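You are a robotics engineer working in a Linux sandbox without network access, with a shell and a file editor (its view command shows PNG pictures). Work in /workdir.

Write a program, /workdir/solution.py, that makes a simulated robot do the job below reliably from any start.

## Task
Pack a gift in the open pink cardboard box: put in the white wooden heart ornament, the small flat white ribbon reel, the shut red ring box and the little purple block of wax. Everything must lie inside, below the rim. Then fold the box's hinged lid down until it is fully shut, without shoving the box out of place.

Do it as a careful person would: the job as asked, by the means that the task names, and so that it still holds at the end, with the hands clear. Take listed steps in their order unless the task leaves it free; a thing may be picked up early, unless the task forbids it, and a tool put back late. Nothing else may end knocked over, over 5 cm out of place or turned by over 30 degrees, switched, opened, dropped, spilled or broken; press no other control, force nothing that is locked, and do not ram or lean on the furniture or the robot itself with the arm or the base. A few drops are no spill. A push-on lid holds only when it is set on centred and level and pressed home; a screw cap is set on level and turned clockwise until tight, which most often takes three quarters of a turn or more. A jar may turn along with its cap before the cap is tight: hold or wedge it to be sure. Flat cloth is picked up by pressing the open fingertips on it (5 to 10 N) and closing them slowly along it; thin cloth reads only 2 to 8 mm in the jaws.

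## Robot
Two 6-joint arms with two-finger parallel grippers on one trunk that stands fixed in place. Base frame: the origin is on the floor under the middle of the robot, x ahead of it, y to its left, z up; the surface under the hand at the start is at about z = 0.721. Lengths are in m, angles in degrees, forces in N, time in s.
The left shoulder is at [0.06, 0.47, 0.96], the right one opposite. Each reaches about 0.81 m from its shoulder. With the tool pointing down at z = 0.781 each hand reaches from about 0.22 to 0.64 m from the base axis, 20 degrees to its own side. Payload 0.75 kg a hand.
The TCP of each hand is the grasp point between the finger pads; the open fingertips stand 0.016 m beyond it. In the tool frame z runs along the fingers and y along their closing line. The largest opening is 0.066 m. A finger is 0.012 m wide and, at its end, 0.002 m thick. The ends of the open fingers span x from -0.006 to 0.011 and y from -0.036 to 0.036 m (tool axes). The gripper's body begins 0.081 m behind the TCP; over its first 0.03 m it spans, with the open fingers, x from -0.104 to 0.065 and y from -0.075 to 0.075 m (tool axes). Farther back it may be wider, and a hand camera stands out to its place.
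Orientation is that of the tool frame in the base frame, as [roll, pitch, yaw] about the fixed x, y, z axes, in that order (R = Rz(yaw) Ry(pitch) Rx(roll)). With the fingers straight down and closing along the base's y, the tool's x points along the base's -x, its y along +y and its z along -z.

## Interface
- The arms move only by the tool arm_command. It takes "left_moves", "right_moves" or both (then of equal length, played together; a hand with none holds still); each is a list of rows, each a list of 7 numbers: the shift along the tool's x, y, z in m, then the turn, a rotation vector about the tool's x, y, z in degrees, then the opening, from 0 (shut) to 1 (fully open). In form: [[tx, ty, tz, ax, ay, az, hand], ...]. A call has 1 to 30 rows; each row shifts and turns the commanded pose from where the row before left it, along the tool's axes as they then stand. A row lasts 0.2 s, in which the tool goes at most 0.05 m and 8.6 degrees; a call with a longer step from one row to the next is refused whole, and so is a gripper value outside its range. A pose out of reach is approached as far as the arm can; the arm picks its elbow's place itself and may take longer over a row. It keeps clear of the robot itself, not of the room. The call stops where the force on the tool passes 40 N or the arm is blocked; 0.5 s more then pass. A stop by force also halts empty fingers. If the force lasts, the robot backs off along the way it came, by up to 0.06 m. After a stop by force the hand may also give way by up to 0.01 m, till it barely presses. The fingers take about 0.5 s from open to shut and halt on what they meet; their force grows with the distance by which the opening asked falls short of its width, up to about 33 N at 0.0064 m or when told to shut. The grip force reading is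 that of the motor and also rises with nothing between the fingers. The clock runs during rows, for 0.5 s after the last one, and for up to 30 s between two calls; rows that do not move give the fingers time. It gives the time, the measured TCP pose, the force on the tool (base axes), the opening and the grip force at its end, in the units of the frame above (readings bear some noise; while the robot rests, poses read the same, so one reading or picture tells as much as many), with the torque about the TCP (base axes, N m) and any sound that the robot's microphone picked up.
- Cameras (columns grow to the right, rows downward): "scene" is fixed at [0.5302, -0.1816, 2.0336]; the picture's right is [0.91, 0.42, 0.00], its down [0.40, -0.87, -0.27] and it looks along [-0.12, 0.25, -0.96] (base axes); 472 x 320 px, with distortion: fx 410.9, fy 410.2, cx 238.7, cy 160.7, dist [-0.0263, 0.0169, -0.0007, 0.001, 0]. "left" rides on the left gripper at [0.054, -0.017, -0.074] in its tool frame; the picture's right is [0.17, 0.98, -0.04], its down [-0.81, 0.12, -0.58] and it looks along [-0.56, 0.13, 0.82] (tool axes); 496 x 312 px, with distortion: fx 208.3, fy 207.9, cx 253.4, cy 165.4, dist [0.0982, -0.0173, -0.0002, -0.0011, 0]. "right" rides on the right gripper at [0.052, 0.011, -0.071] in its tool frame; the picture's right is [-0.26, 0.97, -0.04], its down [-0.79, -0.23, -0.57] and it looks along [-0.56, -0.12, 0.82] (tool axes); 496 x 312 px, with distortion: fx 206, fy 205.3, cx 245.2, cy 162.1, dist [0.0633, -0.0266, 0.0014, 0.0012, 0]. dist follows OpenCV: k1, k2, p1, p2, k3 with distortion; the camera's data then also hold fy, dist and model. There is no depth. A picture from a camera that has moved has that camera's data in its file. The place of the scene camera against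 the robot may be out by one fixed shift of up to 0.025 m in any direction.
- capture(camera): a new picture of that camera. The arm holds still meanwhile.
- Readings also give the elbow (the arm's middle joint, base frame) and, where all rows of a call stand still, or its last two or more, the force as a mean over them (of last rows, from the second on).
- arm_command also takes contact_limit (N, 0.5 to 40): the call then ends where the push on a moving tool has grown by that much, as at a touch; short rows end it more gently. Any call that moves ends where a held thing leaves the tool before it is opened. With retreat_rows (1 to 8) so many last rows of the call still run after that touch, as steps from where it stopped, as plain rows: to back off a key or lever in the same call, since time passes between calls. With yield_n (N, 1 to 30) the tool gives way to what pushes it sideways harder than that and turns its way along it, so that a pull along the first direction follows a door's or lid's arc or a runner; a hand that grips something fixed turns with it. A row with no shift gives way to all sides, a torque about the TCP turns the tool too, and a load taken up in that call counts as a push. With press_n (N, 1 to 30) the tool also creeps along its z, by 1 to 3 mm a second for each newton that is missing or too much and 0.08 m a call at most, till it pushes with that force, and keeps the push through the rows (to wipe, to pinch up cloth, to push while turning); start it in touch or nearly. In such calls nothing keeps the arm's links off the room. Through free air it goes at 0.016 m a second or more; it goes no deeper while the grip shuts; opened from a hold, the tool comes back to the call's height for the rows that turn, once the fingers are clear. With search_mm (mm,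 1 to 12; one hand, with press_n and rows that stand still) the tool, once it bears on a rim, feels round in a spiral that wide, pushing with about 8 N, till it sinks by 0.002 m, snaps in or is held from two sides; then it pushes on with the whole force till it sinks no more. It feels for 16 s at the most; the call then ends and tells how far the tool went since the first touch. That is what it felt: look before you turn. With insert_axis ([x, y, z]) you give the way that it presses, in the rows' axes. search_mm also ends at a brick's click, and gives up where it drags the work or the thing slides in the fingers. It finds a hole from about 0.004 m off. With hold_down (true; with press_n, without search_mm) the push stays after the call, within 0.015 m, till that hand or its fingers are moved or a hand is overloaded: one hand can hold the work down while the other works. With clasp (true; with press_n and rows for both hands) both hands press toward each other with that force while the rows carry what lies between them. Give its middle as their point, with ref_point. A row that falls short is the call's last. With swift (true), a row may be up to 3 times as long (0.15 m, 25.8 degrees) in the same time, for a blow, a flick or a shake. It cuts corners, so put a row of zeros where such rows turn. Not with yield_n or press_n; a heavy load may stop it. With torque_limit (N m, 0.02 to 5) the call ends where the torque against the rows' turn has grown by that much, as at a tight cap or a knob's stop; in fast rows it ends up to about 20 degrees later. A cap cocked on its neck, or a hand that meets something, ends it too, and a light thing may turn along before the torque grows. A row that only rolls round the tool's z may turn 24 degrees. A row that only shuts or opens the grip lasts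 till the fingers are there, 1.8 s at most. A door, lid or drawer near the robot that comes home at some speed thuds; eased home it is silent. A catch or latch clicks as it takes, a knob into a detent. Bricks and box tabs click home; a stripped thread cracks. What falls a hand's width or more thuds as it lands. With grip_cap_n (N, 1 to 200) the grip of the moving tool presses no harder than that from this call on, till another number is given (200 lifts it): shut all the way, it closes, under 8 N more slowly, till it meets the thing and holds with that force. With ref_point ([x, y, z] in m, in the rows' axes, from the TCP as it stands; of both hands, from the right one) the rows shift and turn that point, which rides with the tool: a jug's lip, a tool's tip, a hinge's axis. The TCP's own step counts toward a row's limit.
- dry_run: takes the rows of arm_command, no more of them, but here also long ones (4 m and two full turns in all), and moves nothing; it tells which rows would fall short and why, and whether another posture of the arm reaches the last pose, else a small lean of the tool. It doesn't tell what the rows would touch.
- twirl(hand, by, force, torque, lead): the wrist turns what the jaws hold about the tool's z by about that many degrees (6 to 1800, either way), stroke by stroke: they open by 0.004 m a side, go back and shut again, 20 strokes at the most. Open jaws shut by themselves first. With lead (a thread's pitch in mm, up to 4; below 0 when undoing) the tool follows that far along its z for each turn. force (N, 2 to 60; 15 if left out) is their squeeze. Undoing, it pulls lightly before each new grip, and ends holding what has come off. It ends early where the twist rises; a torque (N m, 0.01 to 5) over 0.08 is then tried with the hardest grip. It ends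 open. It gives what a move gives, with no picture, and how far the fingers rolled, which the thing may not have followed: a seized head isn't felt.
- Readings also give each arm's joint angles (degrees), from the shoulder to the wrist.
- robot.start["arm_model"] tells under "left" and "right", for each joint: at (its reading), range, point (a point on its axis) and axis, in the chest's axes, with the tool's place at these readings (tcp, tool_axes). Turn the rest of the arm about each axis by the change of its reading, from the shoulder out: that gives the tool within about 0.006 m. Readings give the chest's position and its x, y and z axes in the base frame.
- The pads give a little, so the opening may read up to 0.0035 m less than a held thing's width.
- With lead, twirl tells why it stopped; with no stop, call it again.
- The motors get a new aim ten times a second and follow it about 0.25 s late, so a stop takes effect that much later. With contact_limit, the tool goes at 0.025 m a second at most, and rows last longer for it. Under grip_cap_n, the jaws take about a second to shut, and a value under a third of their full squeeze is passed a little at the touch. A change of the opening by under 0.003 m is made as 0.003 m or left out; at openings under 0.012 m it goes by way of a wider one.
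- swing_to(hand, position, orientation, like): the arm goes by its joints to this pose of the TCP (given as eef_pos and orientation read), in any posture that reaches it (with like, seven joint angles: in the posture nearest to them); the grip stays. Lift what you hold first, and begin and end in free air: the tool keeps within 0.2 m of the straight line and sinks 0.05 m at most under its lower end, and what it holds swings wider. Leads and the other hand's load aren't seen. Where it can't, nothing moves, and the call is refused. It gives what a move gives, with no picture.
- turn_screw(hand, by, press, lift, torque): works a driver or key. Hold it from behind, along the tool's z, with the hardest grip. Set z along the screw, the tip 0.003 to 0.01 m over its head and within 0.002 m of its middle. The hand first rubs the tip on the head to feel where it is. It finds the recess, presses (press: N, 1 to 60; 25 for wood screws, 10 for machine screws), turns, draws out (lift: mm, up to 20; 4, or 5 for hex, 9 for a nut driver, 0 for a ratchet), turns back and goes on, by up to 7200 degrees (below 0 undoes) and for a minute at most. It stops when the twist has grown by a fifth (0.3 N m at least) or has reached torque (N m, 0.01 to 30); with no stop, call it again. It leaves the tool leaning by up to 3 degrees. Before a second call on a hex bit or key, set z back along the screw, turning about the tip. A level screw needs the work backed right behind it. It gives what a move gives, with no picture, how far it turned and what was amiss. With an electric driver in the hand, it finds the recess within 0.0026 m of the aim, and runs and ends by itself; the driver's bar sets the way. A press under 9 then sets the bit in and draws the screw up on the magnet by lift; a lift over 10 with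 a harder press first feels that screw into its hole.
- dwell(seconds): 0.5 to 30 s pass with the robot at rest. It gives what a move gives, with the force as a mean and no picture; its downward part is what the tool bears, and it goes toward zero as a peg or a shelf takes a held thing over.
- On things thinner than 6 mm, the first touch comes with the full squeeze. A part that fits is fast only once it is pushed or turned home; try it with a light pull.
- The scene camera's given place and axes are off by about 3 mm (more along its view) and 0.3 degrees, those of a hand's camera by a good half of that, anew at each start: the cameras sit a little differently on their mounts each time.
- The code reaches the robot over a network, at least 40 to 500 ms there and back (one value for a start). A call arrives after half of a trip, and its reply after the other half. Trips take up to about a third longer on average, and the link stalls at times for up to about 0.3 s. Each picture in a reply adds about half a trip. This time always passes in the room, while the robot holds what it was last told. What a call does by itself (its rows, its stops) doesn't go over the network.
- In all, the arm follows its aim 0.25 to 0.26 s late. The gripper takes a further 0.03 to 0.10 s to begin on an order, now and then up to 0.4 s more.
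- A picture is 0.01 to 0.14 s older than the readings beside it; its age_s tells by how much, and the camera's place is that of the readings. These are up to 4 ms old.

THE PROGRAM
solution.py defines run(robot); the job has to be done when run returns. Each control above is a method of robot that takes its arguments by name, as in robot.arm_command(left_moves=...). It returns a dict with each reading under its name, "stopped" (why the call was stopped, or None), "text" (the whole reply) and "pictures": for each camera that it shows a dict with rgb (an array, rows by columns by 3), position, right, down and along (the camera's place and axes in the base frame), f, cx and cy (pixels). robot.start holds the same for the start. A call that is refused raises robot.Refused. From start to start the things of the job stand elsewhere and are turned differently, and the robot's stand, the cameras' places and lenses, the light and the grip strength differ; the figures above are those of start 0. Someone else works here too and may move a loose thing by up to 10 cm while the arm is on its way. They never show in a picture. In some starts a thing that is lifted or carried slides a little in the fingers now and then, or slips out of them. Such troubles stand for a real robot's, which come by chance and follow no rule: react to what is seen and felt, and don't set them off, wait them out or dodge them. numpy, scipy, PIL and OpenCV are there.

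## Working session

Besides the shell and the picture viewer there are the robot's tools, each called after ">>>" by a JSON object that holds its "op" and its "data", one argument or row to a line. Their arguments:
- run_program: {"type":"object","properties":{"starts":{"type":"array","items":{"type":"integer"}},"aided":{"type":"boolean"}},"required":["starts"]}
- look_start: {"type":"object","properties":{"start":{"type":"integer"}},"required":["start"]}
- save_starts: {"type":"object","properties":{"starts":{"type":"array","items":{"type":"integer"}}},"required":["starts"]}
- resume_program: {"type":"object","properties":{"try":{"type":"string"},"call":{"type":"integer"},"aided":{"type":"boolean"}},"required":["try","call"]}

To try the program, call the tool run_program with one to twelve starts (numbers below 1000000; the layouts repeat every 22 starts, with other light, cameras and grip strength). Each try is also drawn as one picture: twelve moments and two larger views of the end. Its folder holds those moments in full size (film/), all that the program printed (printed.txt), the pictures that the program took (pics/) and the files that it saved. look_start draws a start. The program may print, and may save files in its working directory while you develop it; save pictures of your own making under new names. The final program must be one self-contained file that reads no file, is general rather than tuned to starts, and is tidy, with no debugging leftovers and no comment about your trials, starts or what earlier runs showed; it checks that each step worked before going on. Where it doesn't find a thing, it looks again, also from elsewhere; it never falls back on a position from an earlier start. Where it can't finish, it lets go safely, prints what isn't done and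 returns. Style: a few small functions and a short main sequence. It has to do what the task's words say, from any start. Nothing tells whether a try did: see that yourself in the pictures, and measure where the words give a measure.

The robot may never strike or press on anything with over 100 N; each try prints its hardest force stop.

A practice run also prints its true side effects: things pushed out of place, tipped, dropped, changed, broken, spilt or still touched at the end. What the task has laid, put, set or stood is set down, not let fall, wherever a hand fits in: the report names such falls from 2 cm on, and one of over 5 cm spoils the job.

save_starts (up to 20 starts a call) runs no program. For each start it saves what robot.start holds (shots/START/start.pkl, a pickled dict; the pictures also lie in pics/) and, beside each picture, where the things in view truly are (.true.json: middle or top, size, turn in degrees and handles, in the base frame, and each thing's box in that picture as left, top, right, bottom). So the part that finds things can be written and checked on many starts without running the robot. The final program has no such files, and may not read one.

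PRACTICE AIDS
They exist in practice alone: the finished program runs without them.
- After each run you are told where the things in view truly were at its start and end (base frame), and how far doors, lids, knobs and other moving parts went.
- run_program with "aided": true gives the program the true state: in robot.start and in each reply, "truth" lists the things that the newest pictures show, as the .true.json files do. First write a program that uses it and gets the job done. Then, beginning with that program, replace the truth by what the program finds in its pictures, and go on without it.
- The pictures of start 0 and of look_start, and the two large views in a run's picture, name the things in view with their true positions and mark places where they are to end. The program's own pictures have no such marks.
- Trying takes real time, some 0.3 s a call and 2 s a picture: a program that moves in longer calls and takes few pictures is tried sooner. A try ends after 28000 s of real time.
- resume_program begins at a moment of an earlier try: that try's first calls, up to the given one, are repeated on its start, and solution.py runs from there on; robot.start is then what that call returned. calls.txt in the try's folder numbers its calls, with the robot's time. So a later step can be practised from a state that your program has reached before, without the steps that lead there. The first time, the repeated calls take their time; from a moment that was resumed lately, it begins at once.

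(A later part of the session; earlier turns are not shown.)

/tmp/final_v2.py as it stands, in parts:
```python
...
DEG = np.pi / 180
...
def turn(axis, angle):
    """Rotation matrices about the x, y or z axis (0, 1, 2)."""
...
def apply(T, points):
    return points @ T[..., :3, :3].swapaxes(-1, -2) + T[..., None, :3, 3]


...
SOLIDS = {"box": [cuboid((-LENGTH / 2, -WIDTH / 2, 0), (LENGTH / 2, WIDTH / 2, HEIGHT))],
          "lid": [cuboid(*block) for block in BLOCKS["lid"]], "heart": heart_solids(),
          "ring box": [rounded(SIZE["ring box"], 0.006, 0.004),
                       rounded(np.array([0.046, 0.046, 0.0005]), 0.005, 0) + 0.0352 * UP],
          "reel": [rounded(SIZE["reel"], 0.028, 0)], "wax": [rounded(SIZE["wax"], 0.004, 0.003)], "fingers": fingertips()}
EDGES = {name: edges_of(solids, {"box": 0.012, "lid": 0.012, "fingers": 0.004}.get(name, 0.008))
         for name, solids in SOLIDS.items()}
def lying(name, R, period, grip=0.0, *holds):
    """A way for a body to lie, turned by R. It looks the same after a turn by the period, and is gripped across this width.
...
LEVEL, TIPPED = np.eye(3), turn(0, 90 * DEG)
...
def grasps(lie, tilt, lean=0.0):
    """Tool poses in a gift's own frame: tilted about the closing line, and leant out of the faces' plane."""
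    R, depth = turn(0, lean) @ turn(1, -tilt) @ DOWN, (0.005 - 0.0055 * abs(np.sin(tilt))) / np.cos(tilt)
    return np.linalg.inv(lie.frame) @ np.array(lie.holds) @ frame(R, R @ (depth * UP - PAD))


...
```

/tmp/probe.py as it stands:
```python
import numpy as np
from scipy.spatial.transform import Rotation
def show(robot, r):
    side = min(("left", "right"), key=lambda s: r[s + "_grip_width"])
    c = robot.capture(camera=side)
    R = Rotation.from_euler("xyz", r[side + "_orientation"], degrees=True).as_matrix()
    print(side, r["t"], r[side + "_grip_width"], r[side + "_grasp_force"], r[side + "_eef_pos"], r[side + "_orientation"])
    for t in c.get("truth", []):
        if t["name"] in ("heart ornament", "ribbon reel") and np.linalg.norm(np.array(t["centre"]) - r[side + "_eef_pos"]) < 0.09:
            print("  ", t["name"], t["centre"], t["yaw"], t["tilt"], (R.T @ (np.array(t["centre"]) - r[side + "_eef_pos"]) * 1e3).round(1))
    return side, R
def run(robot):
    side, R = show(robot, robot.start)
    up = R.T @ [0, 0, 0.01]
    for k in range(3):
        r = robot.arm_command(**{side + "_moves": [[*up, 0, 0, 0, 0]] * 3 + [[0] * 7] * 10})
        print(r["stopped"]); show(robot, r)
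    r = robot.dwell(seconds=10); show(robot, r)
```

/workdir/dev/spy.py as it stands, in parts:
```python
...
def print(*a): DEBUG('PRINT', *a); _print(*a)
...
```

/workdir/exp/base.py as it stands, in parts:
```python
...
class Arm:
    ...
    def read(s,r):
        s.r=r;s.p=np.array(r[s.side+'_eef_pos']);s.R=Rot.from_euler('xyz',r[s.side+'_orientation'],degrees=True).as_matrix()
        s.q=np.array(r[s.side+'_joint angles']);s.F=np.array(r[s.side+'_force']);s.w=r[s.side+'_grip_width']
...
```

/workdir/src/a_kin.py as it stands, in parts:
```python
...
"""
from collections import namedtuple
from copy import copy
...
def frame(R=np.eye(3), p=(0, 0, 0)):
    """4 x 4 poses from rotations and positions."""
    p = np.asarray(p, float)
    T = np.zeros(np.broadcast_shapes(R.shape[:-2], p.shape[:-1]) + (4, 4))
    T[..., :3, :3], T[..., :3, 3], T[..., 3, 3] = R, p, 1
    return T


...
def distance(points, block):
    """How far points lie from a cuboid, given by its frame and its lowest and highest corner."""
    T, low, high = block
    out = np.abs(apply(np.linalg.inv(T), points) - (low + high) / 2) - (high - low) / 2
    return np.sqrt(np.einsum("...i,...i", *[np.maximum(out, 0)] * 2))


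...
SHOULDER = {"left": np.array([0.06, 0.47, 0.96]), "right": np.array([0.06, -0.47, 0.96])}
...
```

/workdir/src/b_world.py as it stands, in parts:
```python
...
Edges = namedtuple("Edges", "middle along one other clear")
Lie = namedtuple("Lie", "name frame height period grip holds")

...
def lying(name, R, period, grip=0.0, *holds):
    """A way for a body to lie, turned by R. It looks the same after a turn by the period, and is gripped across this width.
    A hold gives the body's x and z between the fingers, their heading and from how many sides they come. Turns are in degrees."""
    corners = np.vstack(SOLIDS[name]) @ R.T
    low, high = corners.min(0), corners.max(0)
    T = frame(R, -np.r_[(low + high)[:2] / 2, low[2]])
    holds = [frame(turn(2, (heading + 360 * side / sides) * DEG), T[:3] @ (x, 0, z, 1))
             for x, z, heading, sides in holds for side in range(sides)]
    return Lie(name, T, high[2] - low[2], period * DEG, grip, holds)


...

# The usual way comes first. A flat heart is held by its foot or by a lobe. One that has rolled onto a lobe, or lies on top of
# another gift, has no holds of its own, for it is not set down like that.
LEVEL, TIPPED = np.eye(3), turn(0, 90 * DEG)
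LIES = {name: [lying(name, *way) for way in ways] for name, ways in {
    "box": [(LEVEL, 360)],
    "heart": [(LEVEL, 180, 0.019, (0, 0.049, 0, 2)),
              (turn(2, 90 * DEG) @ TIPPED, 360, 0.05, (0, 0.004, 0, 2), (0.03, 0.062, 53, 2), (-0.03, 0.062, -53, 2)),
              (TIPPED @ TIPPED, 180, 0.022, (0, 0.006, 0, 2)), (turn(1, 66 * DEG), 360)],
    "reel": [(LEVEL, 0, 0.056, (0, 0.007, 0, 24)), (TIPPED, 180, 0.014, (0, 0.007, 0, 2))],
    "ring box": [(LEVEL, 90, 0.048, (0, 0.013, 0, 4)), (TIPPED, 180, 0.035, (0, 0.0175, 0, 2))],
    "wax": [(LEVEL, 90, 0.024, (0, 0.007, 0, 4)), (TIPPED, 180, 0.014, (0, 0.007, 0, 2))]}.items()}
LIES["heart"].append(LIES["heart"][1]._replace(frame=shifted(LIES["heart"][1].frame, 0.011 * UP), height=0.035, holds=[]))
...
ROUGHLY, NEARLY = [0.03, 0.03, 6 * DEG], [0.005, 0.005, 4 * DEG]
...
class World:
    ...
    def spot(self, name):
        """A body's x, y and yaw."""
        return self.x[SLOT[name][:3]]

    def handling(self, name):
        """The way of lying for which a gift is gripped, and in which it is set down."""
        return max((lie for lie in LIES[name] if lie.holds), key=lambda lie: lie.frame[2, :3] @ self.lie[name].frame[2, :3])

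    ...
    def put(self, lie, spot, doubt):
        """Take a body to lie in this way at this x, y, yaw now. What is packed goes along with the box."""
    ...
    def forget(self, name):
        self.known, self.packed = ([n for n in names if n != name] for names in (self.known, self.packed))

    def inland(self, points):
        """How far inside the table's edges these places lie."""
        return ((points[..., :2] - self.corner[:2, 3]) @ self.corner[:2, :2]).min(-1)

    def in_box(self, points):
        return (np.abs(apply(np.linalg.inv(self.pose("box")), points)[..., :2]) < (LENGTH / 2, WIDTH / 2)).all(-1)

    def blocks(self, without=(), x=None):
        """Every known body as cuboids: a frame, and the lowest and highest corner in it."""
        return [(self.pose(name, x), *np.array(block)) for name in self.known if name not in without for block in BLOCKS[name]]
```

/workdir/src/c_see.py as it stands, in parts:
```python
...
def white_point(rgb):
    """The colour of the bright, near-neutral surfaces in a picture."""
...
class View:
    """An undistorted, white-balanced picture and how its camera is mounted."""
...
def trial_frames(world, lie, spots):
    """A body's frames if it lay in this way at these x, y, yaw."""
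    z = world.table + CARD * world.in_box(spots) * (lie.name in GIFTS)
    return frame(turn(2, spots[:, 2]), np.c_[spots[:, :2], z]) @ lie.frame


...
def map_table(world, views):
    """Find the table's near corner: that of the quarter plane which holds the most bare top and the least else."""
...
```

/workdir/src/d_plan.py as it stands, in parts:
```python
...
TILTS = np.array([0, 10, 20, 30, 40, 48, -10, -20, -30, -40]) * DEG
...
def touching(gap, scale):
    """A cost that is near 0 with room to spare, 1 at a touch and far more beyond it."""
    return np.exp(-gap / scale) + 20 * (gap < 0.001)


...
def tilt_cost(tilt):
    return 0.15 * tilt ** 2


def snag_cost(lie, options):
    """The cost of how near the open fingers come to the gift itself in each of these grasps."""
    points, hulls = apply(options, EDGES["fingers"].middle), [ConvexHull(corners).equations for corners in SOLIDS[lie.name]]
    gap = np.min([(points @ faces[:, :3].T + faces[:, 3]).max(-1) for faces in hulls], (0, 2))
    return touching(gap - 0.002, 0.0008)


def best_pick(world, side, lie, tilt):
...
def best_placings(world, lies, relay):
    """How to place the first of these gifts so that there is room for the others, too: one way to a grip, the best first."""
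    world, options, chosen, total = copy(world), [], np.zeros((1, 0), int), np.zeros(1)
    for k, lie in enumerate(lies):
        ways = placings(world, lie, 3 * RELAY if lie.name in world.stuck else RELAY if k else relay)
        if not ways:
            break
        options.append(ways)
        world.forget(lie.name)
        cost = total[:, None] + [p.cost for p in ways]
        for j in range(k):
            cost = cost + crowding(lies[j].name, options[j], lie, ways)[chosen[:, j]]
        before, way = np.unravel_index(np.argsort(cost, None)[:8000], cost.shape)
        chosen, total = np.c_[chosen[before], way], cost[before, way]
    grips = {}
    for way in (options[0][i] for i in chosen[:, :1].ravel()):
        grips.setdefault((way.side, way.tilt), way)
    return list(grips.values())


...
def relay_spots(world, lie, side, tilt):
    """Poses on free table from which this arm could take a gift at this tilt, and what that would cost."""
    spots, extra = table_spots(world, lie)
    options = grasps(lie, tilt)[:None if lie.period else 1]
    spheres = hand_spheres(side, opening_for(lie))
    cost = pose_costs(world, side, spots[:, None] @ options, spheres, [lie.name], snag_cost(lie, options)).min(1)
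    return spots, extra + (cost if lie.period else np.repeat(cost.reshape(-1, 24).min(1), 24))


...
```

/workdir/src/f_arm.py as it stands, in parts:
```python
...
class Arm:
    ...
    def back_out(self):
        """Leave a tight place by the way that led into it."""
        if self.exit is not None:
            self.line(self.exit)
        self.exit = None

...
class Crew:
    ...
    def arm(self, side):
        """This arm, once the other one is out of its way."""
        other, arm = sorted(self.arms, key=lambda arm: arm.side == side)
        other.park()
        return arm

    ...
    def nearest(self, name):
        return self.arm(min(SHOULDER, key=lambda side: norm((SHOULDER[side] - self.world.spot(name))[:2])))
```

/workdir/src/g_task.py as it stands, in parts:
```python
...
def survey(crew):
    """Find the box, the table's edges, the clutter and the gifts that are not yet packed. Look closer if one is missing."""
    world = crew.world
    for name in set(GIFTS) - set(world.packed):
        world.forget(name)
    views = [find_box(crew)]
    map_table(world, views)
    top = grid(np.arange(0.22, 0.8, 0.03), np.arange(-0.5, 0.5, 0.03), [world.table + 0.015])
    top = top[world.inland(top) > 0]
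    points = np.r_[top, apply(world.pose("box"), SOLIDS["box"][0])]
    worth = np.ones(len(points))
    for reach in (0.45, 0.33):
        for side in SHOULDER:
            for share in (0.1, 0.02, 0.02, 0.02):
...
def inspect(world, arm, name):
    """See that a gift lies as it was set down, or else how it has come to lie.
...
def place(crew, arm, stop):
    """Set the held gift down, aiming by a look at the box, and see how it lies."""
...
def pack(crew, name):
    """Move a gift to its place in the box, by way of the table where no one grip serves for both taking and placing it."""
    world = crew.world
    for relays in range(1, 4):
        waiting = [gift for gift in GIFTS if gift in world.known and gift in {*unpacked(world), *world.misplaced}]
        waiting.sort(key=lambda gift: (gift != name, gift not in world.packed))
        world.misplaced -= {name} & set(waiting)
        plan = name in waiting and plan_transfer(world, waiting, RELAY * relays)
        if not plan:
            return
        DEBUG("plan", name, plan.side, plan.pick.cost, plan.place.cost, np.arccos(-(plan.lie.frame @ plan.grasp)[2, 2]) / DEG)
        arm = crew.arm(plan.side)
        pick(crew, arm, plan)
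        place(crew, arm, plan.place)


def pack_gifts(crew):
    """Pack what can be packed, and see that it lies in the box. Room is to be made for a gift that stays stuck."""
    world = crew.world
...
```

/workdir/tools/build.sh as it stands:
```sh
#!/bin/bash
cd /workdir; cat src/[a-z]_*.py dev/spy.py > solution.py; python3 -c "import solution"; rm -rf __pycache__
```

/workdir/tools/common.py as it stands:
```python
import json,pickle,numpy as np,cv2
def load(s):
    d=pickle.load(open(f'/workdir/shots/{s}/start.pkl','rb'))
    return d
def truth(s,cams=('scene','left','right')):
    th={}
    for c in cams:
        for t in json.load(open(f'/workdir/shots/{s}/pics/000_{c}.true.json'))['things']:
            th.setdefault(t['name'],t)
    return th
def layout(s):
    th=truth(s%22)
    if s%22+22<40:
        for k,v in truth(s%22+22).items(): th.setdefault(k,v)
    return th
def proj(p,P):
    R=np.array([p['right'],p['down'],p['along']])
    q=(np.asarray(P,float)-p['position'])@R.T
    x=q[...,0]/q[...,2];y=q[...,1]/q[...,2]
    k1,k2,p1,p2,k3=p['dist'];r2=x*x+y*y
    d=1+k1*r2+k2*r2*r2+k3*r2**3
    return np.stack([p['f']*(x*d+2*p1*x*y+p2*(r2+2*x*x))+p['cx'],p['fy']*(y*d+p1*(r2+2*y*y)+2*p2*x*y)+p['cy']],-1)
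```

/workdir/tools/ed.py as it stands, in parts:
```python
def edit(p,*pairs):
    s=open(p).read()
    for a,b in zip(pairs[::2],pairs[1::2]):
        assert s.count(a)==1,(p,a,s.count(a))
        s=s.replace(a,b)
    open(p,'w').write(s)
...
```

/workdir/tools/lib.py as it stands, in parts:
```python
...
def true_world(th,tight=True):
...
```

View /workdir/view/a.png

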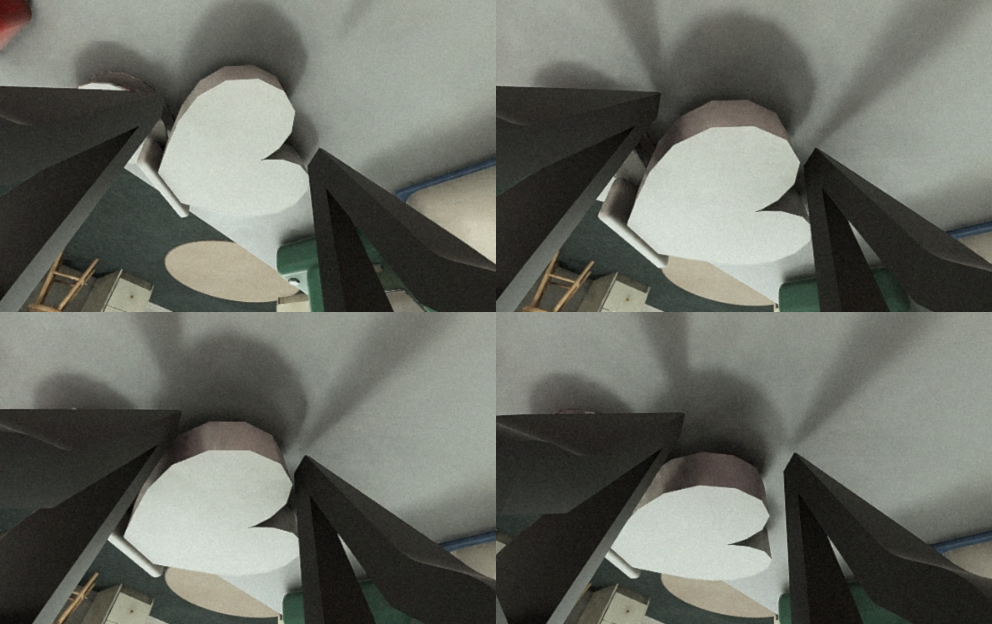

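```bash
cd /workdir && export OMP_NUM_THREADS=1; cat /tmp/t61.py; cat > /tmp/t70.py <<'E'
import sys; sys.path.insert(0,'/tmp')
from final_v2 import *
half = np.array([(0, 66), (6, 75), (13, 81), (23, 83), (34, 80), (43, 71), (47, 58), (42, 42), (33, 28), (14, 8), (0, 8)],float)
pts = np.vstack([np.linspace(a,b,60) for a,b in zip(half,half[1:])]); pts=np.vstack([pts,pts*(-1,1)])
def width(c,h,du):
    u=np.array([np.sin(h),np.cos(h)]);v=np.array([np.cos(h),-np.sin(h)])
    s=abs((pts-c)@u-du)<5.2
    w=(pts[s]-c)@v
    return w.max()-w.min() if s.any() else 0
for x,z,h in [(30,62,53),(26.5,59.5,47),(26,60,55),(24,58,50),(24,59,60),(27,60,65),(25,59,70),(28,61,45),(22,57,55),(24,57,40),(26,60,35),(25,62,25)]:
    lie=lying('heart',turn(2,90*DEG)@TIPPED,360,0.05,(x/1e3,z/1e3,h,2))
    hulls=[ConvexHull(c).equations for c in SOLIDS['heart']]
    rows=[]
    for tilt in np.array([-40,-20,0,20,40])*DEG:
        P=apply(grasps(lie,tilt),EDGES['fingers'].middle)
        g=np.min([(P@f[:,:3].T+f[:,3]).max(-1) for f in hulls],0)
        y=EDGES['fingers'].middle[:,1]>0
        rows.append('%4.1f/%4.1f'%(g[0,y].min()*1e3,g[0,~y].min()*1e3))
    c=np.array([x,z])
    print((x,z,h),' '.join(rows),'| w %.0f'%width(c,h*DEG,0),'wedge',[int(2*np.degrees(np.arctan((width(c,h*DEG,d-1.5)-width(c,h*DEG,d+1.5))/6))) for d in (-3,0,3,6,9,12)])
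E
python3 /tmp/t70.py
```

```text
exec(open('/workdir/tools/lib.py').read())
if len(sys.argv)>2: exec(open(sys.argv[2]).read())
K=int(sys.argv[1]);rng=np.random.default_rng(1);out=[];bad=[]
for s in range(22):
    w=true_world(layout(s));p=load(s)['pictures']['scene'];v=View(p,white_point(p['rgb']),'scene');map_table(w,[v]);w.room=np.broadcast_to(1.,w.room.shape)
    h=w.spot('heart').copy();lie=LIES['heart'][K];ok=0;n=0
    while n<12:
        sp=np.r_[h[:2]+rng.normal(size=2)*0.06,rng.uniform(0,2*np.pi)]
        w.forget('heart');pts=apply(trial_frames(w,lie,sp[None])[0],EDGES['heart'].middle)
        if w.inland(sp)<0.015 or w.in_box(pts).any() or min(distance(pts,b).min() for b in w.blocks())<0.002: continue
        w.put(lie,sp,NEARLY);n+=1
        c=np.inf
        for side in sorted(SHOULDER,key=lambda k:norm((SHOULDER[k]-sp)[:2])):
            for t in TILTS:
                if c>1: c=min(c,best_pick(w,side,w.handling('heart'),t)[0].cost)
        ok+=c<4
        if c>=4: bad.append((s,sp,min(norm((SHOULDER[k]-sp)[:2]) for k in SHOULDER),min(distance(pts,b).min() for b in w.blocks(['heart']))))
    out.append(ok)
print(sys.argv[1:],out,sum(out)/264);print(' '.join(f'{s}:{r:.2f}/{d*1e3:.0f}' for s,sp,r,d in bad[:50]))
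(30, 62, 53)  8.5/ 7.5  8.0/ 7.5  6.7/ 7.7  5.0/ 5.8  2.9/ 0.3 | w 50 wedge [20, 22, 44, 61, 61, 75]
(26.5, 59.5, 47)  8.4/ 7.7  8.0/ 6.9  7.1/ 4.4  5.8/ 0.6  4.9/-2.6 | w 50 wedge [14, 15, 16, 33, 39, 62]
(26, 60, 55)  5.6/ 8.2  5.1/ 8.2  4.0/ 8.4  2.7/ 3.5  0.9/-0.6 | w 52 wedge [20, 24, 22, 31, 60, 61]
(24, 58, 50)  6.4/ 6.8  6.0/ 5.9  5.1/ 3.3  4.0/-0.4  2.8/-3.7 | w 51 wedge [18, 16, 17, 17, 29, 54]
(24, 59, 60)  2.8/ 8.3  2.3/ 8.2  1.5/ 8.6  0.2/ 4.5 -1.6/ 0.3 | w 55 wedge [18, 26, 28, 34, 46, 53]
(27, 60, 65)  2.9/ 7.8  2.4/ 7.8  1.4/ 7.9 -0.3/ 8.0 -2.0/ 2.6 | w 55 wedge [26, 36, 45, 48, 48, 80]
(25, 59, 70)  0.3/ 8.0 -0.3/ 8.0 -1.2/ 8.1 -2.4/ 8.1 -4.2/ 2.8 | w 58 wedge [27, 27, 45, 48, 50, 65]
(28, 61, 45)  9.2/ 7.6  8.9/ 7.5  8.2/ 5.3  6.7/ 1.6  5.9/-2.0 | w 49 wedge [12, 15, 33, 33, 51, 61]
(22, 57, 55)  3.8/ 7.6  3.3/ 6.8  2.6/ 4.2  1.9/ 0.5  0.3/-2.7 | w 54 wedge [9, 19, 22, 24, 22, 43]
(24, 57, 40)  8.9/ 0.5  8.7/-0.4  8.3/-1.9  7.5/-3.5  5.6/-6.5 | w 49 wedge [88, 148, 7, 20, 31, 33]
(26, 60, 35)  9.6/ 1.2  9.5/ 0.3  9.4/-1.9  9.0/-3.5  8.9/-6.5 | w 67 wedge [92, 150, 17, 26, 32, 32]
(25, 62, 25)  9.9/-3.3  9.7/-4.5  9.1/-5.6  9.1/-6.7  9.2/-8.8 | w 80 wedge [55, 66, 85, 155, 24, 65]
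```

```bash
cd /workdir && cp /tmp/probe.py solution.py
```

```text
(no output)
```

>>> {"op": "resume_program", "data": {
  "try": "032_start334",
  "call": 189,
  "aided": true
}}

```text
start 334: the program ran to its end; ended at 564 s after 9 calls; force stops 0; side effects: wood heart on the floor; ribbon is still touched; picture: runs/036_start334/film.png
truly, at the start (base frame, m): heart ornament middle [0.548, 0.078, 0.757], turned -125.0 degrees; shoe box middle [0.448, 0.37, 0.763], turned -81.0 degrees; ribbon reel middle [0.404, 0.036, 0.723], turned 15.0 degrees; ring box middle [0.338, 0.092, 0.726], turned -55.0 degrees; wax melt middle [0.246, 0.199, 0.723], turned 41.0 degrees; shoe box lid middle [0.631, 0.398, 0.958], turned to 105.0 degrees (shut 0.0, open 105.0)
truly, at the end (base frame, m): heart ornament middle [0.113, -0.34, 0.006], turned -170.0 degrees; shoe box middle [0.448, 0.37, 0.763], turned -81.0 degrees; ribbon reel middle [0.377, 0.05, 0.787], turned 18.0 degrees; wax melt middle [0.246, 0.199, 0.723], turned 41.0 degrees; shoe box lid middle [0.631, 0.398, 0.958], turned to 105.0 degrees (shut 0.0, open 105.0); ring box lid middle [0.338, 0.092, 0.747], turned to -0.0 degrees (shut 0.0, open 105.0); label printer lid middle [0.644, 0.026, 0.785], turned to -0.0 degrees (shut 0.0, open 105.0); punch ram middle [0.606, -0.106, 0.804], slid to -0.0 (shut 0.0, open 0.016); leather punch press middle [0.635, -0.131, 0.776], turned 49.0 degrees; label printer middle [0.664, 0.009, 0.747], turned 50.0 degrees; punch lever middle [0.643, -0.138, 0.913], turned to -0.0 degrees (shut 0.0, open 35.0); label printer print button middle [0.731, 0.005, 0.737], slid to -0.0 (shut 0.0, open 0.003); counting money box lid middle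 [0.724, 0.154, 0.8], turned to -0.0 degrees (shut 0.0, open 105.0); counting money box middle [0.724, 0.154, 0.756], turned 80.0 degrees; coin middle [0.775, 0.045, 0.717], turned -144.0 degrees; coin middle [0.8, 0.061, 0.717], turned 88.0 degrees
truly, parts that move: shoe box lid turns from 0 (shut) to 105 (open) degrees: 105 at the start, 105 to 105 on the way, 105 at the end; punch ram slides from 0 (shut) to 16 (open) mm: -0 at the start, -0 to -0 on the way, -0 at the end; ring box lid turns from 0 (shut) to 105 (open) degrees: -0 at the start, -0 to -0 on the way, -0 at the end; label printer lid turns from 0 (shut) to 105 (open) degrees: -0 at the start, -0 to -0 on the way, -0 at the end; label printer power button slides from 0 (shut) to 3 (open) mm: -0 at the start, -0 to -0 on the way, -0 at the end; label printer print button slides from 0 (shut) to 3 (open) mm: -0 at the start, -0 to -0 on the way, -0 at the end; punch lever turns from 0 (shut) to 35 (open) degrees: -0 at the start, -0 to -0 on the way, -0 at the end; counting money box lid turns from 0 (shut) to 105 (open) degrees: -0 at the start, -0 to -0 on the way, -0 at the end
left 543.5 0.0536 13.4 [0.3846, 0.0434, 0.7326] [179.6, -0.5, 129.1]
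   ribbon reel [0.382, 0.044, 0.723] 18.0 0 [ 2.  -1.7  9.6]
None
left 546.8 0.0533 13.1 [0.3814, 0.0484, 0.7397] [179.5, -2.2, 129.1]
   ribbon reel [0.378, 0.049, 0.73] 18.0 1 [ 2.2 -2.3  9.8]
None
left 550.1 0.0533 13.1 [0.382, 0.0478, 0.7706] [179.5, -2.1, 129.2]
   ribbon reel [0.378, 0.049, 0.761] 18.0 1 [ 3.1 -2.4  9.7]
None
left 553.4 0.0533 12.9 [0.3806, 0.0498, 0.7965] [179.4, -2.8, 129.2]
   ribbon reel [0.377, 0.05, 0.787] 18.0 1 [ 2.  -2.8  9.6]
left 564.0 0.0533 13.2 [0.3807, 0.0497, 0.7966] [179.4, -2.8, 129.2]
   ribbon reel [0.377, 0.05, 0.787] 18.0 1 [ 2.1 -2.8  9.7]
```

>>> {"op": "resume_program", "data": {
  "try": "032_start334",
  "call": 226,
  "aided": true
}}

```text
start 334: the program ran to its end; ended at 665 s after 9 calls; force stops 0; side effects: wood heart on the floor; ribbon is still touched; picture: runs/037_start334/film.png
truly, at the start (base frame, m): heart ornament middle [0.548, 0.078, 0.757], turned -125.0 degrees; shoe box middle [0.448, 0.37, 0.763], turned -81.0 degrees; ribbon reel middle [0.404, 0.036, 0.723], turned 15.0 degrees; ring box middle [0.338, 0.092, 0.726], turned -55.0 degrees; wax melt middle [0.246, 0.199, 0.723], turned 41.0 degrees; shoe box lid middle [0.631, 0.398, 0.958], turned to 105.0 degrees (shut 0.0, open 105.0)
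truly, at the end (base frame, m): heart ornament middle [0.113, -0.34, 0.006], turned -170.0 degrees; shoe box middle [0.448, 0.37, 0.763], turned -81.0 degrees; ribbon reel middle [0.377, 0.05, 0.787], turned 23.0 degrees; wax melt middle [0.246, 0.199, 0.723], turned 41.0 degrees; shoe box lid middle [0.631, 0.398, 0.958], turned to 105.0 degrees (shut 0.0, open 105.0); ring box lid middle [0.338, 0.092, 0.747], turned to -0.0 degrees (shut 0.0, open 105.0); label printer lid middle [0.644, 0.026, 0.785], turned to -0.0 degrees (shut 0.0, open 105.0); punch ram middle [0.606, -0.106, 0.804], slid to -0.0 (shut 0.0, open 0.016); leather punch press middle [0.635, -0.131, 0.776], turned 49.0 degrees; label printer middle [0.664, 0.009, 0.747], turned 50.0 degrees; punch lever middle [0.643, -0.138, 0.913], turned to -0.0 degrees (shut 0.0, open 35.0); counting money box lid middle [0.724, 0.154, 0.8], turned to -0.0 degrees (shut 0.0, open 105.0); label printer print button middle [0.731, 0.005, 0.737], slid to -0.0 (shut 0.0, open 0.003); counting money box middle [0.724, 0.154, 0.756], turned 80.0 degrees; coin middle [0.775, 0.045, 0.717], turned -144.0 degrees; coin middle [0.8, 0.061, 0.717], turned 88.0 degrees
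truly, parts that move: shoe box lid turns from 0 (shut) to 105 (open) degrees: 105 at the start, 105 to 105 on the way, 105 at the end; ring box lid turns from 0 (shut) to 105 (open) degrees: -0 at the start, -0 to -0 on the way, -0 at the end; label printer lid turns from 0 (shut) to 105 (open) degrees: -0 at the start, -0 to -0 on the way, -0 at the end; punch ram slides from 0 (shut) to 16 (open) mm: -0 at the start, -0 to -0 on the way, -0 at the end; label printer print button slides from 0 (shut) to 3 (open) mm: -0 at the start, -0 to -0 on the way, -0 at the end; punch lever turns from 0 (shut) to 35 (open) degrees: -0 at the start, -0 to -0 on the way, -0 at the end; counting money box lid turns from 0 (shut) to 105 (open) degrees: -0 at the start, -0 to -0 on the way, -0 at the end
left 644.8 0.0533 13.1 [0.382, 0.0462, 0.7332] [-179.9, 9.1, 135.1]
   ribbon reel [0.384, 0.042, 0.723] 22.0 0 [-2.7 -1.5 10.8]
None
left 648.1 0.0533 16.0 [0.3769, 0.0527, 0.7409] [179.9, 6.6, 135.1]
   ribbon reel [0.378, 0.048, 0.73] 23.0 1 [-2.8 -2.6 11.3]
None
left 651.4 0.0533 16.0 [0.3769, 0.0534, 0.7679] [179.8, 6.2, 135.2]
   ribbon reel [0.378, 0.049, 0.757] 23.0 1 [-2.7 -2.4 11.2]
None
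left 654.6 0.0533 15.9 [0.3767, 0.0542, 0.798] [179.7, 6.0, 135.2]
   ribbon reel [0.377, 0.05, 0.787] 23.0 2 [-2.  -2.8 11.3]
left 665.3 0.0533 16.2 [0.3767, 0.0542, 0.7981] [179.7, 6.0, 135.2]
   ribbon reel [0.377, 0.05, 0.787] 23.0 2 [-2.  -2.8 11.4]
```

```bash
cd /workdir && cp /tmp/final_v2.py solution.py; export OMP_NUM_THREADS=1; sed -i 's/^for x,z,h in .*/for x,z,h in [(30,62,53),(29,62,51),(30,62.5,50),(26.5,59.5,47),(26,59.5,50),(26,60,49),(25.5,59.5,48),(25,59.5,48),(25,59,50),(26,61,47),(25,60,47),(24,59,48)]:/; s/np.array(\[-40,-20,0,20,40\])/np.array([-30,0,10,20,30])/' /tmp/t70.py; python3 /tmp/t70.py; cat tools/ed.py; grep -n "misplaced\|\.holds" src/*.py | cut -c1-170
```

```text
(30, 62, 53)  8.2/ 7.5  6.7/ 7.7  5.8/ 7.6  5.0/ 5.8  3.8/ 3.3 | w 50 wedge [20, 22, 44, 61, 61, 75]
(29, 62, 51)  7.9/ 8.2  6.6/ 8.2  5.8/ 6.9  5.0/ 4.5  3.9/ 2.2 | w 49 wedge [18, 18, 30, 61, 59, 62]
(30, 62.5, 50)  8.7/ 7.9  7.5/ 7.9  6.7/ 7.3  5.8/ 4.9  4.7/ 2.7 | w 49 wedge [17, 21, 38, 62, 60, 68]
(26.5, 59.5, 47)  8.1/ 7.2  7.1/ 4.4  6.5/ 2.5  5.8/ 0.6  5.4/-1.1 | w 50 wedge [14, 15, 16, 33, 39, 62]
(26, 59.5, 50)  7.0/ 8.2  5.7/ 5.3  5.0/ 3.8  4.4/ 1.9  3.8/ 0.2 | w 50 wedge [16, 17, 17, 26, 47, 62]
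(26, 60, 49)  7.0/ 8.4  5.8/ 5.3  5.1/ 3.6  4.4/ 1.7  3.9/-0.0 | w 50 wedge [16, 16, 16, 29, 46, 62]
(25.5, 59.5, 48)  7.1/ 7.1  6.0/ 4.2  5.3/ 2.3  4.6/ 0.4  4.3/-1.3 | w 50 wedge [15, 15, 16, 28, 36, 60]
(25, 59.5, 48)  6.6/ 6.8  5.6/ 3.9  4.9/ 2.0  4.3/ 0.1  3.9/-1.7 | w 50 wedge [15, 16, 16, 24, 33, 62]
(25, 59, 50)  6.4/ 7.6  5.3/ 4.7  4.4/ 2.8  4.0/ 0.9  3.5/-0.8 | w 51 wedge [16, 17, 17, 18, 40, 60]
(26, 61, 47)  6.9/ 8.0  5.9/ 5.1  5.3/ 3.2  4.6/ 1.3  4.0/-0.5 | w 50 wedge [14, 15, 20, 33, 44, 61]
(25, 60, 47)  6.6/ 6.6  5.6/ 3.7  5.0/ 1.7  4.3/-0.2  3.9/-1.9 | w 50 wedge [14, 14, 16, 29, 33, 59]
(24, 59, 48)  6.1/ 5.7  5.2/ 2.9  4.3/ 0.9  3.9/-0.4  3.5/-2.1 | w 51 wedge [15, 15, 16, 19, 33, 50]
def edit(p,*pairs):
    s=open(p).read()
    for a,b in zip(pairs[::2],pairs[1::2]):
        assert s.count(a)==1,(p,a,s.count(a))
        s=s.replace(a,b)
    open(p,'w').write(s)
def between(p,a,b,new):
    s=open(p).read();i=s.index(a);j=s.index(b,i+1) if b else len(s);open(p,'w').write(s[:i]+new+s[j:])
A,B,C,D,E,F,G=['/workdir/src/'+n+'.py' for n in('a_kin','b_world','c_see','d_plan','e_path','f_arm','g_task')]
src/b_world.py:140:        self.known, self.packed, self.misplaced, self.stuck = [], [], frozenset(), frozenset()
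src/b_world.py:177:        return max((lie for lie in LIES[name] if lie.holds), key=lambda lie: lie.frame[2, :3] @ self.lie[name].frame[2, :3])
src/d_plan.py:110:    return np.linalg.inv(lie.frame) @ np.array(lie.holds) @ frame(R, R @ (depth * UP - PAD))
src/d_plan.py:127:    extra = np.repeat(8 * leans ** 2, len(lie.holds)) + tilt_cost(tilt) + snag_cost(lie, options)
src/d_plan.py:131:    return stop, grasps(lie, tilt)[stop.index % len(lie.holds)]
src/d_plan.py:136:    return lie.height - lie.holds[0][2, 3]
src/f_arm.py:83:                self.world.misplaced |= {lost}
src/g_task.py:77:            if not locate(world, views, name, ENOUGH[name]) and reach < 0.4 and name in world.misplaced:
src/g_task.py:117:        world.misplaced |= {name}
src/g_task.py:133:    goal, within = rigid(world.pose(lie.name)) @ hold, 0.001 + lie.holds[0][2, 3] / 15
src/g_task.py:183:        waiting = [gift for gift in GIFTS if gift in world.known and gift in {*unpacked(world), *world.misplaced}]
src/g_task.py:185:        world.misplaced -= {name} & set(waiting)
src/g_task.py:205:        world.misplaced |= set(world.packed)
```

```bash
cd /workdir && export OMP_NUM_THREADS=1; cp -r src /tmp/src_v2; python3 - <<'E'
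exec(open('tools/ed.py').read())
edit(A, "from collections import namedtuple", "from collections import Counter, namedtuple")
edit(B, '"name frame height period grip holds")', '"name frame height period grip holds risks")',
"""    A hold gives the body's x and z between the fingers, their heading and from how many sides they come. Turns are in degrees.\"\"\"""",
"""    A hold gives the body's x and z between the fingers, their heading, from how many sides they come and the cost of its risk.
    Turns are in degrees.\"\"\"""",
"""    holds = [frame(turn(2, (heading + 360 * side / sides) * DEG), T[:3] @ (x, 0, z, 1))
             for x, z, heading, sides in holds for side in range(sides)]
    return Lie(name, T, high[2] - low[2], period * DEG, grip, holds)""",
"""    frames = [frame(turn(2, (heading + 360 * side / sides) * DEG), T[:3] @ (x, 0, z, 1))
              for x, z, heading, sides, _ in holds for side in range(sides)]
    return Lie(name, T, high[2] - low[2], period * DEG, grip, frames, [risk for *_, sides, risk in holds for _ in range(sides)])""",
"""# The usual way comes first. A flat heart is held by its foot or by a lobe. One that has rolled onto a lobe, or lies on top of
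# another gift, has no holds of its own, for it is not set down like that.""",
"""# The usual way comes first. A flat heart is held by its foot, by a lobe or, for want of room, near a lobe's tapering end.
# One that has rolled onto a lobe, or lies on top of another gift, has no holds of its own, for it is not set down like that.""",
"(0, 0.049, 0, 2)),", "(0, 0.049, 0, 2, 0)),",
"(0, 0.004, 0, 2), (0.03, 0.062, 53, 2), (-0.03, 0.062, -53, 2)),",
"(0, 0.004, 0, 2, 0), (0.026, 0.0595, 50, 2, 0.05),\n               (-0.026, 0.0595, -50, 2, 0.05), (0.03, 0.062, 53, 2, 0.5), (-0.03, 0.062, -53, 2, 0.5)),",
"(0, 0.006, 0, 2))", "(0, 0.006, 0, 2, 0))",
"(0, 0.007, 0, 24)), (TIPPED, 180, 0.014, (0, 0.007, 0, 2))", "(0, 0.007, 0, 24, 0)), (TIPPED, 180, 0.014, (0, 0.007, 0, 2, 0))",
"(0, 0.013, 0, 4)), (TIPPED, 180, 0.035, (0, 0.0175, 0, 2))", "(0, 0.013, 0, 4, 0)), (TIPPED, 180, 0.035, (0, 0.0175, 0, 2, 0))",
"(0, 0.007, 0, 4)), (TIPPED, 180, 0.014, (0, 0.007, 0, 2))", "(0, 0.007, 0, 4, 0)), (TIPPED, 180, 0.014, (0, 0.007, 0, 2, 0))",
"self.known, self.packed, self.misplaced, self.stuck = [], [], frozenset(), frozenset()", "self.known, self.packed, self.misplaced, self.stuck = [], [], Counter(), frozenset()",
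"""    def inland(self, points):""",
"""    def misplace(self, *names):
        \"\"\"Allow three tries at taking each of these gifts up again, wherever it has come to lie.\"\"\"
        self.misplaced |= Counter(3 * names)

    def inland(self, points):""")
edit(D, '''def snag_cost(lie, options):
    """The cost of how near the open fingers come to the gift itself in each of these grasps."""''',
'''def grasp_cost(lie, options):
    """The cost of the hold in each of these grasps, and of how near the open fingers come to the gift itself."""''',
"    return touching(gap - 0.002, 0.0008)", "    return np.resize(lie.risks, len(options)) + touching(gap - 0.002, 0.0008)",
"tilt_cost(tilt) + snag_cost(lie, options)", "tilt_cost(tilt) + grasp_cost(lie, options)",
"[lie.name], snag_cost(lie, options))", "[lie.name], grasp_cost(lie, options))")
edit(F, "self.world.misplaced |= {lost}", "self.world.misplace(lost)")
edit(G, "world.misplaced |= {name}", "world.misplace(name)",
"world.misplaced |= set(world.packed)", "world.misplace(*world.packed)",
"""    world.forget(lie.name)
    arm.back_out()""", """    world.forget(lie.name)
    del world.misplaced[lie.name]
    arm.back_out()""",
"""    world = crew.world
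    for relays in range(1, 4):""", """    world = crew.world
    if name in world.misplaced and name in world.packed:
        inspect(world, crew.nearest("box"), name)
    for relays in range(1, 4):""",
"""        world.misplaced -= {name} & set(waiting)
""", "",
"""        if not plan:
            return
""", """        if not plan:
            break
        world.misplaced -= Counter([name])
""",
"""        place(crew, arm, plan.place)

""", """        place(crew, arm, plan.place)
    if name in world.known:
        del world.misplaced[name]

""")
E
cat tools/lib.py | head -40; cat > /tmp/t71.py <<'E'
exec(open('/workdir/tools/lib.py').read())
name,K=sys.argv[1],int(sys.argv[2]);rng=np.random.default_rng(1);out=[];kinds=Counter()
for s in range(22):
    w=true_world(layout(s));p=load(s)['pictures']['scene'];v=View(p,white_point(p['rgb']),'scene');map_table(w,[v]);w.room=np.broadcast_to(1.,w.room.shape)
    lie=LIES[name][K];ok=0;n=0
    while n<6:
        sp=np.r_[w.spot('box')[:2]+rng.uniform(-.17,.17,2),rng.uniform(0,2*np.pi)]
        w.forget(name);pts=apply(trial_frames(w,lie,sp[None])[0],EDGES[name].middle)
        if not w.in_box(pts).all() or min(distance(pts,b).min() for b in w.blocks())<0.001: continue
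        w.put(lie,sp,NEARLY);n+=1
        c=min((best_pick(w,side,w.handling(name),t)[0] for side in SHOULDER for t in TILTS),key=lambda s:s.cost)
        ok+=c.cost<4
        if c.cost<4: kinds[lie.risks[c.index%len(lie.holds)]]+=1
    out.append(ok)
print(sys.argv[1:],out,sum(out)/132,kinds)
E
(time timeout 550 python3 /tmp/t71.py heart 1) 2>&1 | head -5 & (timeout 550 python3 /tmp/t61.py 1) 2>&1 | head -3; wait
```

```text
import sys,glob,pickle,os,time; sys.path.insert(0,'/workdir/tools')
from common import load,truth,layout
for f in sorted(glob.glob('/workdir/src/[a-z]_*.py')): exec(compile(open(f).read(),f,'exec'))
np.set_printoptions(precision=2,suppress=True,linewidth=220)
TRUE={'heart':'heart ornament','reel':'ribbon reel','ring box':'ring box','wax':'wax melt'}
def true_world(th,tight=True):
    w=World();b=th['shoe box'];l=th['shoe box lid']
    w.x[SLOT['table']]=b['foot_top_z'][0];w.x[SLOT['lid']]=l['now']*DEG
    f=np.array(b['centre'])-l['pivot'];yaw=(b['yaw']+90)*DEG
    if np.cos(yaw)*f[0]+np.sin(yaw)*f[1]<0: yaw+=np.pi
    w.x[SLOT['box']]=[*b['centre'][:2],yaw,0];w.known=['box','lid']
    for n,t in TRUE.items():
        if t in th: w.x[SLOT[n]]=[*th[t]['centre'][:2],th[t]['yaw']*DEG,0];w.known.append(n)
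    if tight:
        d=np.diag(w.cov).copy()
        for n in('box',)+GIFTS: d[SLOT[n]]=np.array([4e-4,4e-4,.3*DEG,.003])**2
        d[SLOT['table']]=4e-4**2;d[SLOT['lid']]=(.2*DEG)**2;w.cov=np.diag(d)
    return w
def draw(w,view,names,x=None,z=2,col=(0,255,0),im=None):
    x=w.x if x is None else x
    if im is None:
        im=np.clip(view.rgb[:,:,::-1]*190*(.6+.4*view.open[...,None]),0,255).astype(np.uint8);im=cv2.resize(im,None,fx=z,fy=z,interpolation=cv2.INTER_CUBIC)
    for n in names:
        l,inw,_=visible(w,view,n,x)
        for u,d in zip(project(w,view,n,l,x),inw):
            c=tuple(int(k) for k in (u+.5)*z*16-8);cv2.circle(im,c,12,col,-1,cv2.LINE_AA,4)
    return im
def sheet(ims,cols,out='/workdir/view/a.png'):
    H=max(i.shape[0] for i in ims);W=max(i.shape[1] for i in ims);M=np.zeros(((len(ims)+cols-1)//cols*H,cols*W,3),np.uint8)
    for k,i in enumerate(ims): M[k//cols*H:k//cols*H+i.shape[0],k%cols*W:k%cols*W+i.shape[1]]=i
    cv2.imwrite(out,M)
def label(im,t): cv2.putText(im,str(t),(5,20),0,.6,(0,255,255),2);return im
def logged(run,tags=None):
    s=int(run.split('start')[1]);log=pickle.load(open(f'/workdir/runs/{run}/log.pkl','rb'));st=load(s);out=[]
    for c in SHOULDER:
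        mount=np.linalg.inv(read_pose(st,c))@camera_pose(st['pictures'][c])
        es=[(i,tag,r['pictures'][c]) for i,(tag,cc,r) in enumerate(log) if cc==c and (tags is None or tag in tags)]
        if not es: continue
        white=np.median([white_point(p['rgb']) for _,_,p in es],0)
        for i,tag,p in es:
['1'] [np.int64(12), np.int64(6), np.int64(12), np.int64(12), np.int64(12), np.int64(12), np.int64(6), np.int64(12), np.int64(12), np.int64(12), np.int64(12), np.int64(12), np.int64(12), np.int64(12), np.int64(12), np.int64(12), np.int64(10), np.int64(12), np.int64(12), np.int64(12), np.int64(12), np.int64(12)] 0.946969696969697
1:0.73/13 1:0.74/40 1:0.68/2 1:0.73/49 1:0.76/69 1:0.77/23 6:0.74/66 6:0.73/58 6:0.68/39 6:0.78/115 6:0.82/173 6:0.66/37 16:0.68/46 16:0.68/107
['heart', '1'] [np.int64(2), np.int64(1), np.int64(5), np.int64(4), np.int64(6), np.int64(6), np.int64(4), np.int64(2), np.int64(3), np.int64(4), np.int64(4), 0, 0, np.int64(1), np.int64(6), 0, np.int64(4), np.int64(2), 0, np.int64(1), 0, np.int64(4)] 0.44696969696969696 Counter({0: 20, 0.05: 20, 0.5: 19})

real	0m11.254s
user	0m10.695s
sys	0m0.346s
```

```bash
cd /workdir && export OMP_NUM_THREADS=1; bash tools/build.sh; cat tools/brief.py | head -20
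```

```text
# compact digest of a run's notes
import sys,re,glob
for pat in sys.argv[1:]:
  for d in sorted(glob.glob(f'/workdir/runs/{pat}*'),key=lambda d:int(d.split('start')[1])):
    try: L=open(d+'/notes.txt').read().split('\n')
    except Exception: print(d,'no notes');continue
    out=[];lid=None;npress=0
    for l in L:
        m=re.match(r'\[(\d+)\] (.*)',l)
        if not m:
            if l.strip(): out.append(l[:200])
            continue
        i,t=m.groups()
        if t.startswith('plan'): p=t.replace('ring box','ring').split();out.append(f'{p[1][:4]}/{p[2][0]}{p[5]}({float(p[3]):.1f},{float(p[4]):.1f})')
        elif t.startswith('PRINT'): out.append(f'\n    [{i}] !!{t[6:110]}')
        elif t.startswith('ROBOT'): out.append(f'<{i} '+t[6:].replace('None ','').replace('heard: ','')[:70]+'>')
        elif t.startswith('stroke') and 'cost' not in t: out.append('S'+t.split()[1][0]+t[t.rindex('['):].replace(' ','_').replace('__','_'))
        elif t.startswith('gauge'): out.append('g'+t.split()[1]);lid=1
        elif t.startswith('see') and lid: lid-=1;out.append('>'+t.split()[-1])
        elif t.startswith('press'): out[-1]+='.'
```

>>> {"op": "resume_program", "data": {
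  "try": "032_start334",
  "call": 50,
  "aided": true
}}

```text
start 334: the program ran to its end; ended at 1673 s after 522 calls; force stops 0; side effects: wood heart on the floor; picture: runs/038_start334/film.png
truly, at the start (base frame, m): heart ornament middle [0.548, 0.078, 0.757], turned -125.0 degrees; shoe box middle [0.448, 0.37, 0.763], turned -81.0 degrees; ribbon reel middle [0.404, 0.036, 0.723], turned 15.0 degrees; ring box middle [0.338, 0.092, 0.726], turned -55.0 degrees; wax melt middle [0.246, 0.199, 0.723], turned 41.0 degrees; shoe box lid middle [0.631, 0.398, 0.958], turned to 105.0 degrees (shut 0.0, open 105.0)
truly, at the end (base frame, m): heart ornament middle [0.629, -0.263, 0.006], turned 56.0 degrees; shoe box middle [0.448, 0.37, 0.763], turned -81.0 degrees; ribbon reel middle [0.513, 0.352, 0.727], turned -3.0 degrees; ring box middle [0.435, 0.368, 0.73], turned -36.0 degrees; wax melt middle [0.373, 0.384, 0.727], turned 69.0 degrees; shoe box lid middle [0.632, 0.398, 0.958], turned to 105.0 degrees (shut 0.0, open 105.0); label printer lid middle [0.644, 0.026, 0.785], turned to -0.0 degrees (shut 0.0, open 105.0); punch lever middle [0.658, -0.151, 0.913], turned to -0.0 degrees (shut 0.0, open 35.0); counting money box lid middle [0.724, 0.154, 0.8], turned to -0.0 degrees (shut 0.0, open 105.0); punch ram middle [0.619, -0.121, 0.804], slid to -0.0 (shut 0.0, open 0.016); ring box lid middle [0.435, 0.368, 0.751], turned to -0.0 degrees (shut 0.0, open 105.0); label printer middle [0.664, 0.009, 0.747], turned 50.0 degrees; counting money box middle [0.724, 0.154, 0.756], turned 80.0 degrees; label printer power button middle [0.714, 0.019, 0.737], slid to -0.0 (shut 0.0, open 0.003); leather punch press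 middle [0.649, -0.144, 0.776], turned 52.0 degrees; label printer print button middle [0.731, 0.005, 0.737], slid to -0.0 (shut 0.0, open 0.003)
truly, parts that move: shoe box lid turns from 0 (shut) to 105 (open) degrees: 105 at the start, 105 to 105 on the way, 105 at the end; ring box lid turns from 0 (shut) to 105 (open) degrees: -0 at the start, -0 to -0 on the way, -0 at the end; punch lever turns from 0 (shut) to 35 (open) degrees: -0 at the start, -0 to -0 on the way, -0 at the end; label printer lid turns from 0 (shut) to 105 (open) degrees: -0 at the start, -0 to -0 on the way, -0 at the end; counting money box lid turns from 0 (shut) to 105 (open) degrees: -0 at the start, -0 to -0 on the way, -0 at the end; bobble remover power slides from 0 (shut) to 14 (open) mm: -0 at the start, -0 to -0 on the way, -0 at the end; punch ram slides from 0 (shut) to 16 (open) mm: -0 at the start, -0 to -0 on the way, -0 at the end; label printer power button slides from 0 (shut) to 3 (open) mm: -0 at the start, -0 to -0 on the way, -0 at the end
Trouble: the fingers do not get down to the heart
Trouble: the fingers do not get down to the heart
Trouble: the fingers do not get down to the heart
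Trouble: the fingers missed the heart
Trouble: the fingers do not get down to the heart
Trouble: the fingers missed the heart
Trouble: the fingers missed the heart
Trouble: the heart slipped out of the fingers
Trouble: stopped in row 3 (left hand): the held thing left the tool; the commanded pose is now the measured one
Trouble: the heart slipped out of the fingers
Trouble: the fingers missed the heart
Trouble: not packed: heart
rvey
    views.append(crew.arm(side).look_at(points, worth, reach)[0])
                 ~~~~~~~~~~~~~~~~~~~~~~^^^^^^^^^^^^^^^^^^^^^^
  File "solution.py", line 1314, in look_at
    view, matches = self.look()
                    ~~~~~~~~~^^
  File "solution.py", line 1306, in look
    view = self.camera.view(self.width)
  File "solution.py", line 1177, in view
    picture = self.robot.capture(camera=self.name)["pictures"][self.name]
              ~~~~~~~~~~~~~~~~~~^^^^^^^^^^^^^^^^^^
  File "solution.py", line 1671, in call
    assert len(s.log) < 520
           ^^^^^^^^^^^^^^^^
AssertionError
```

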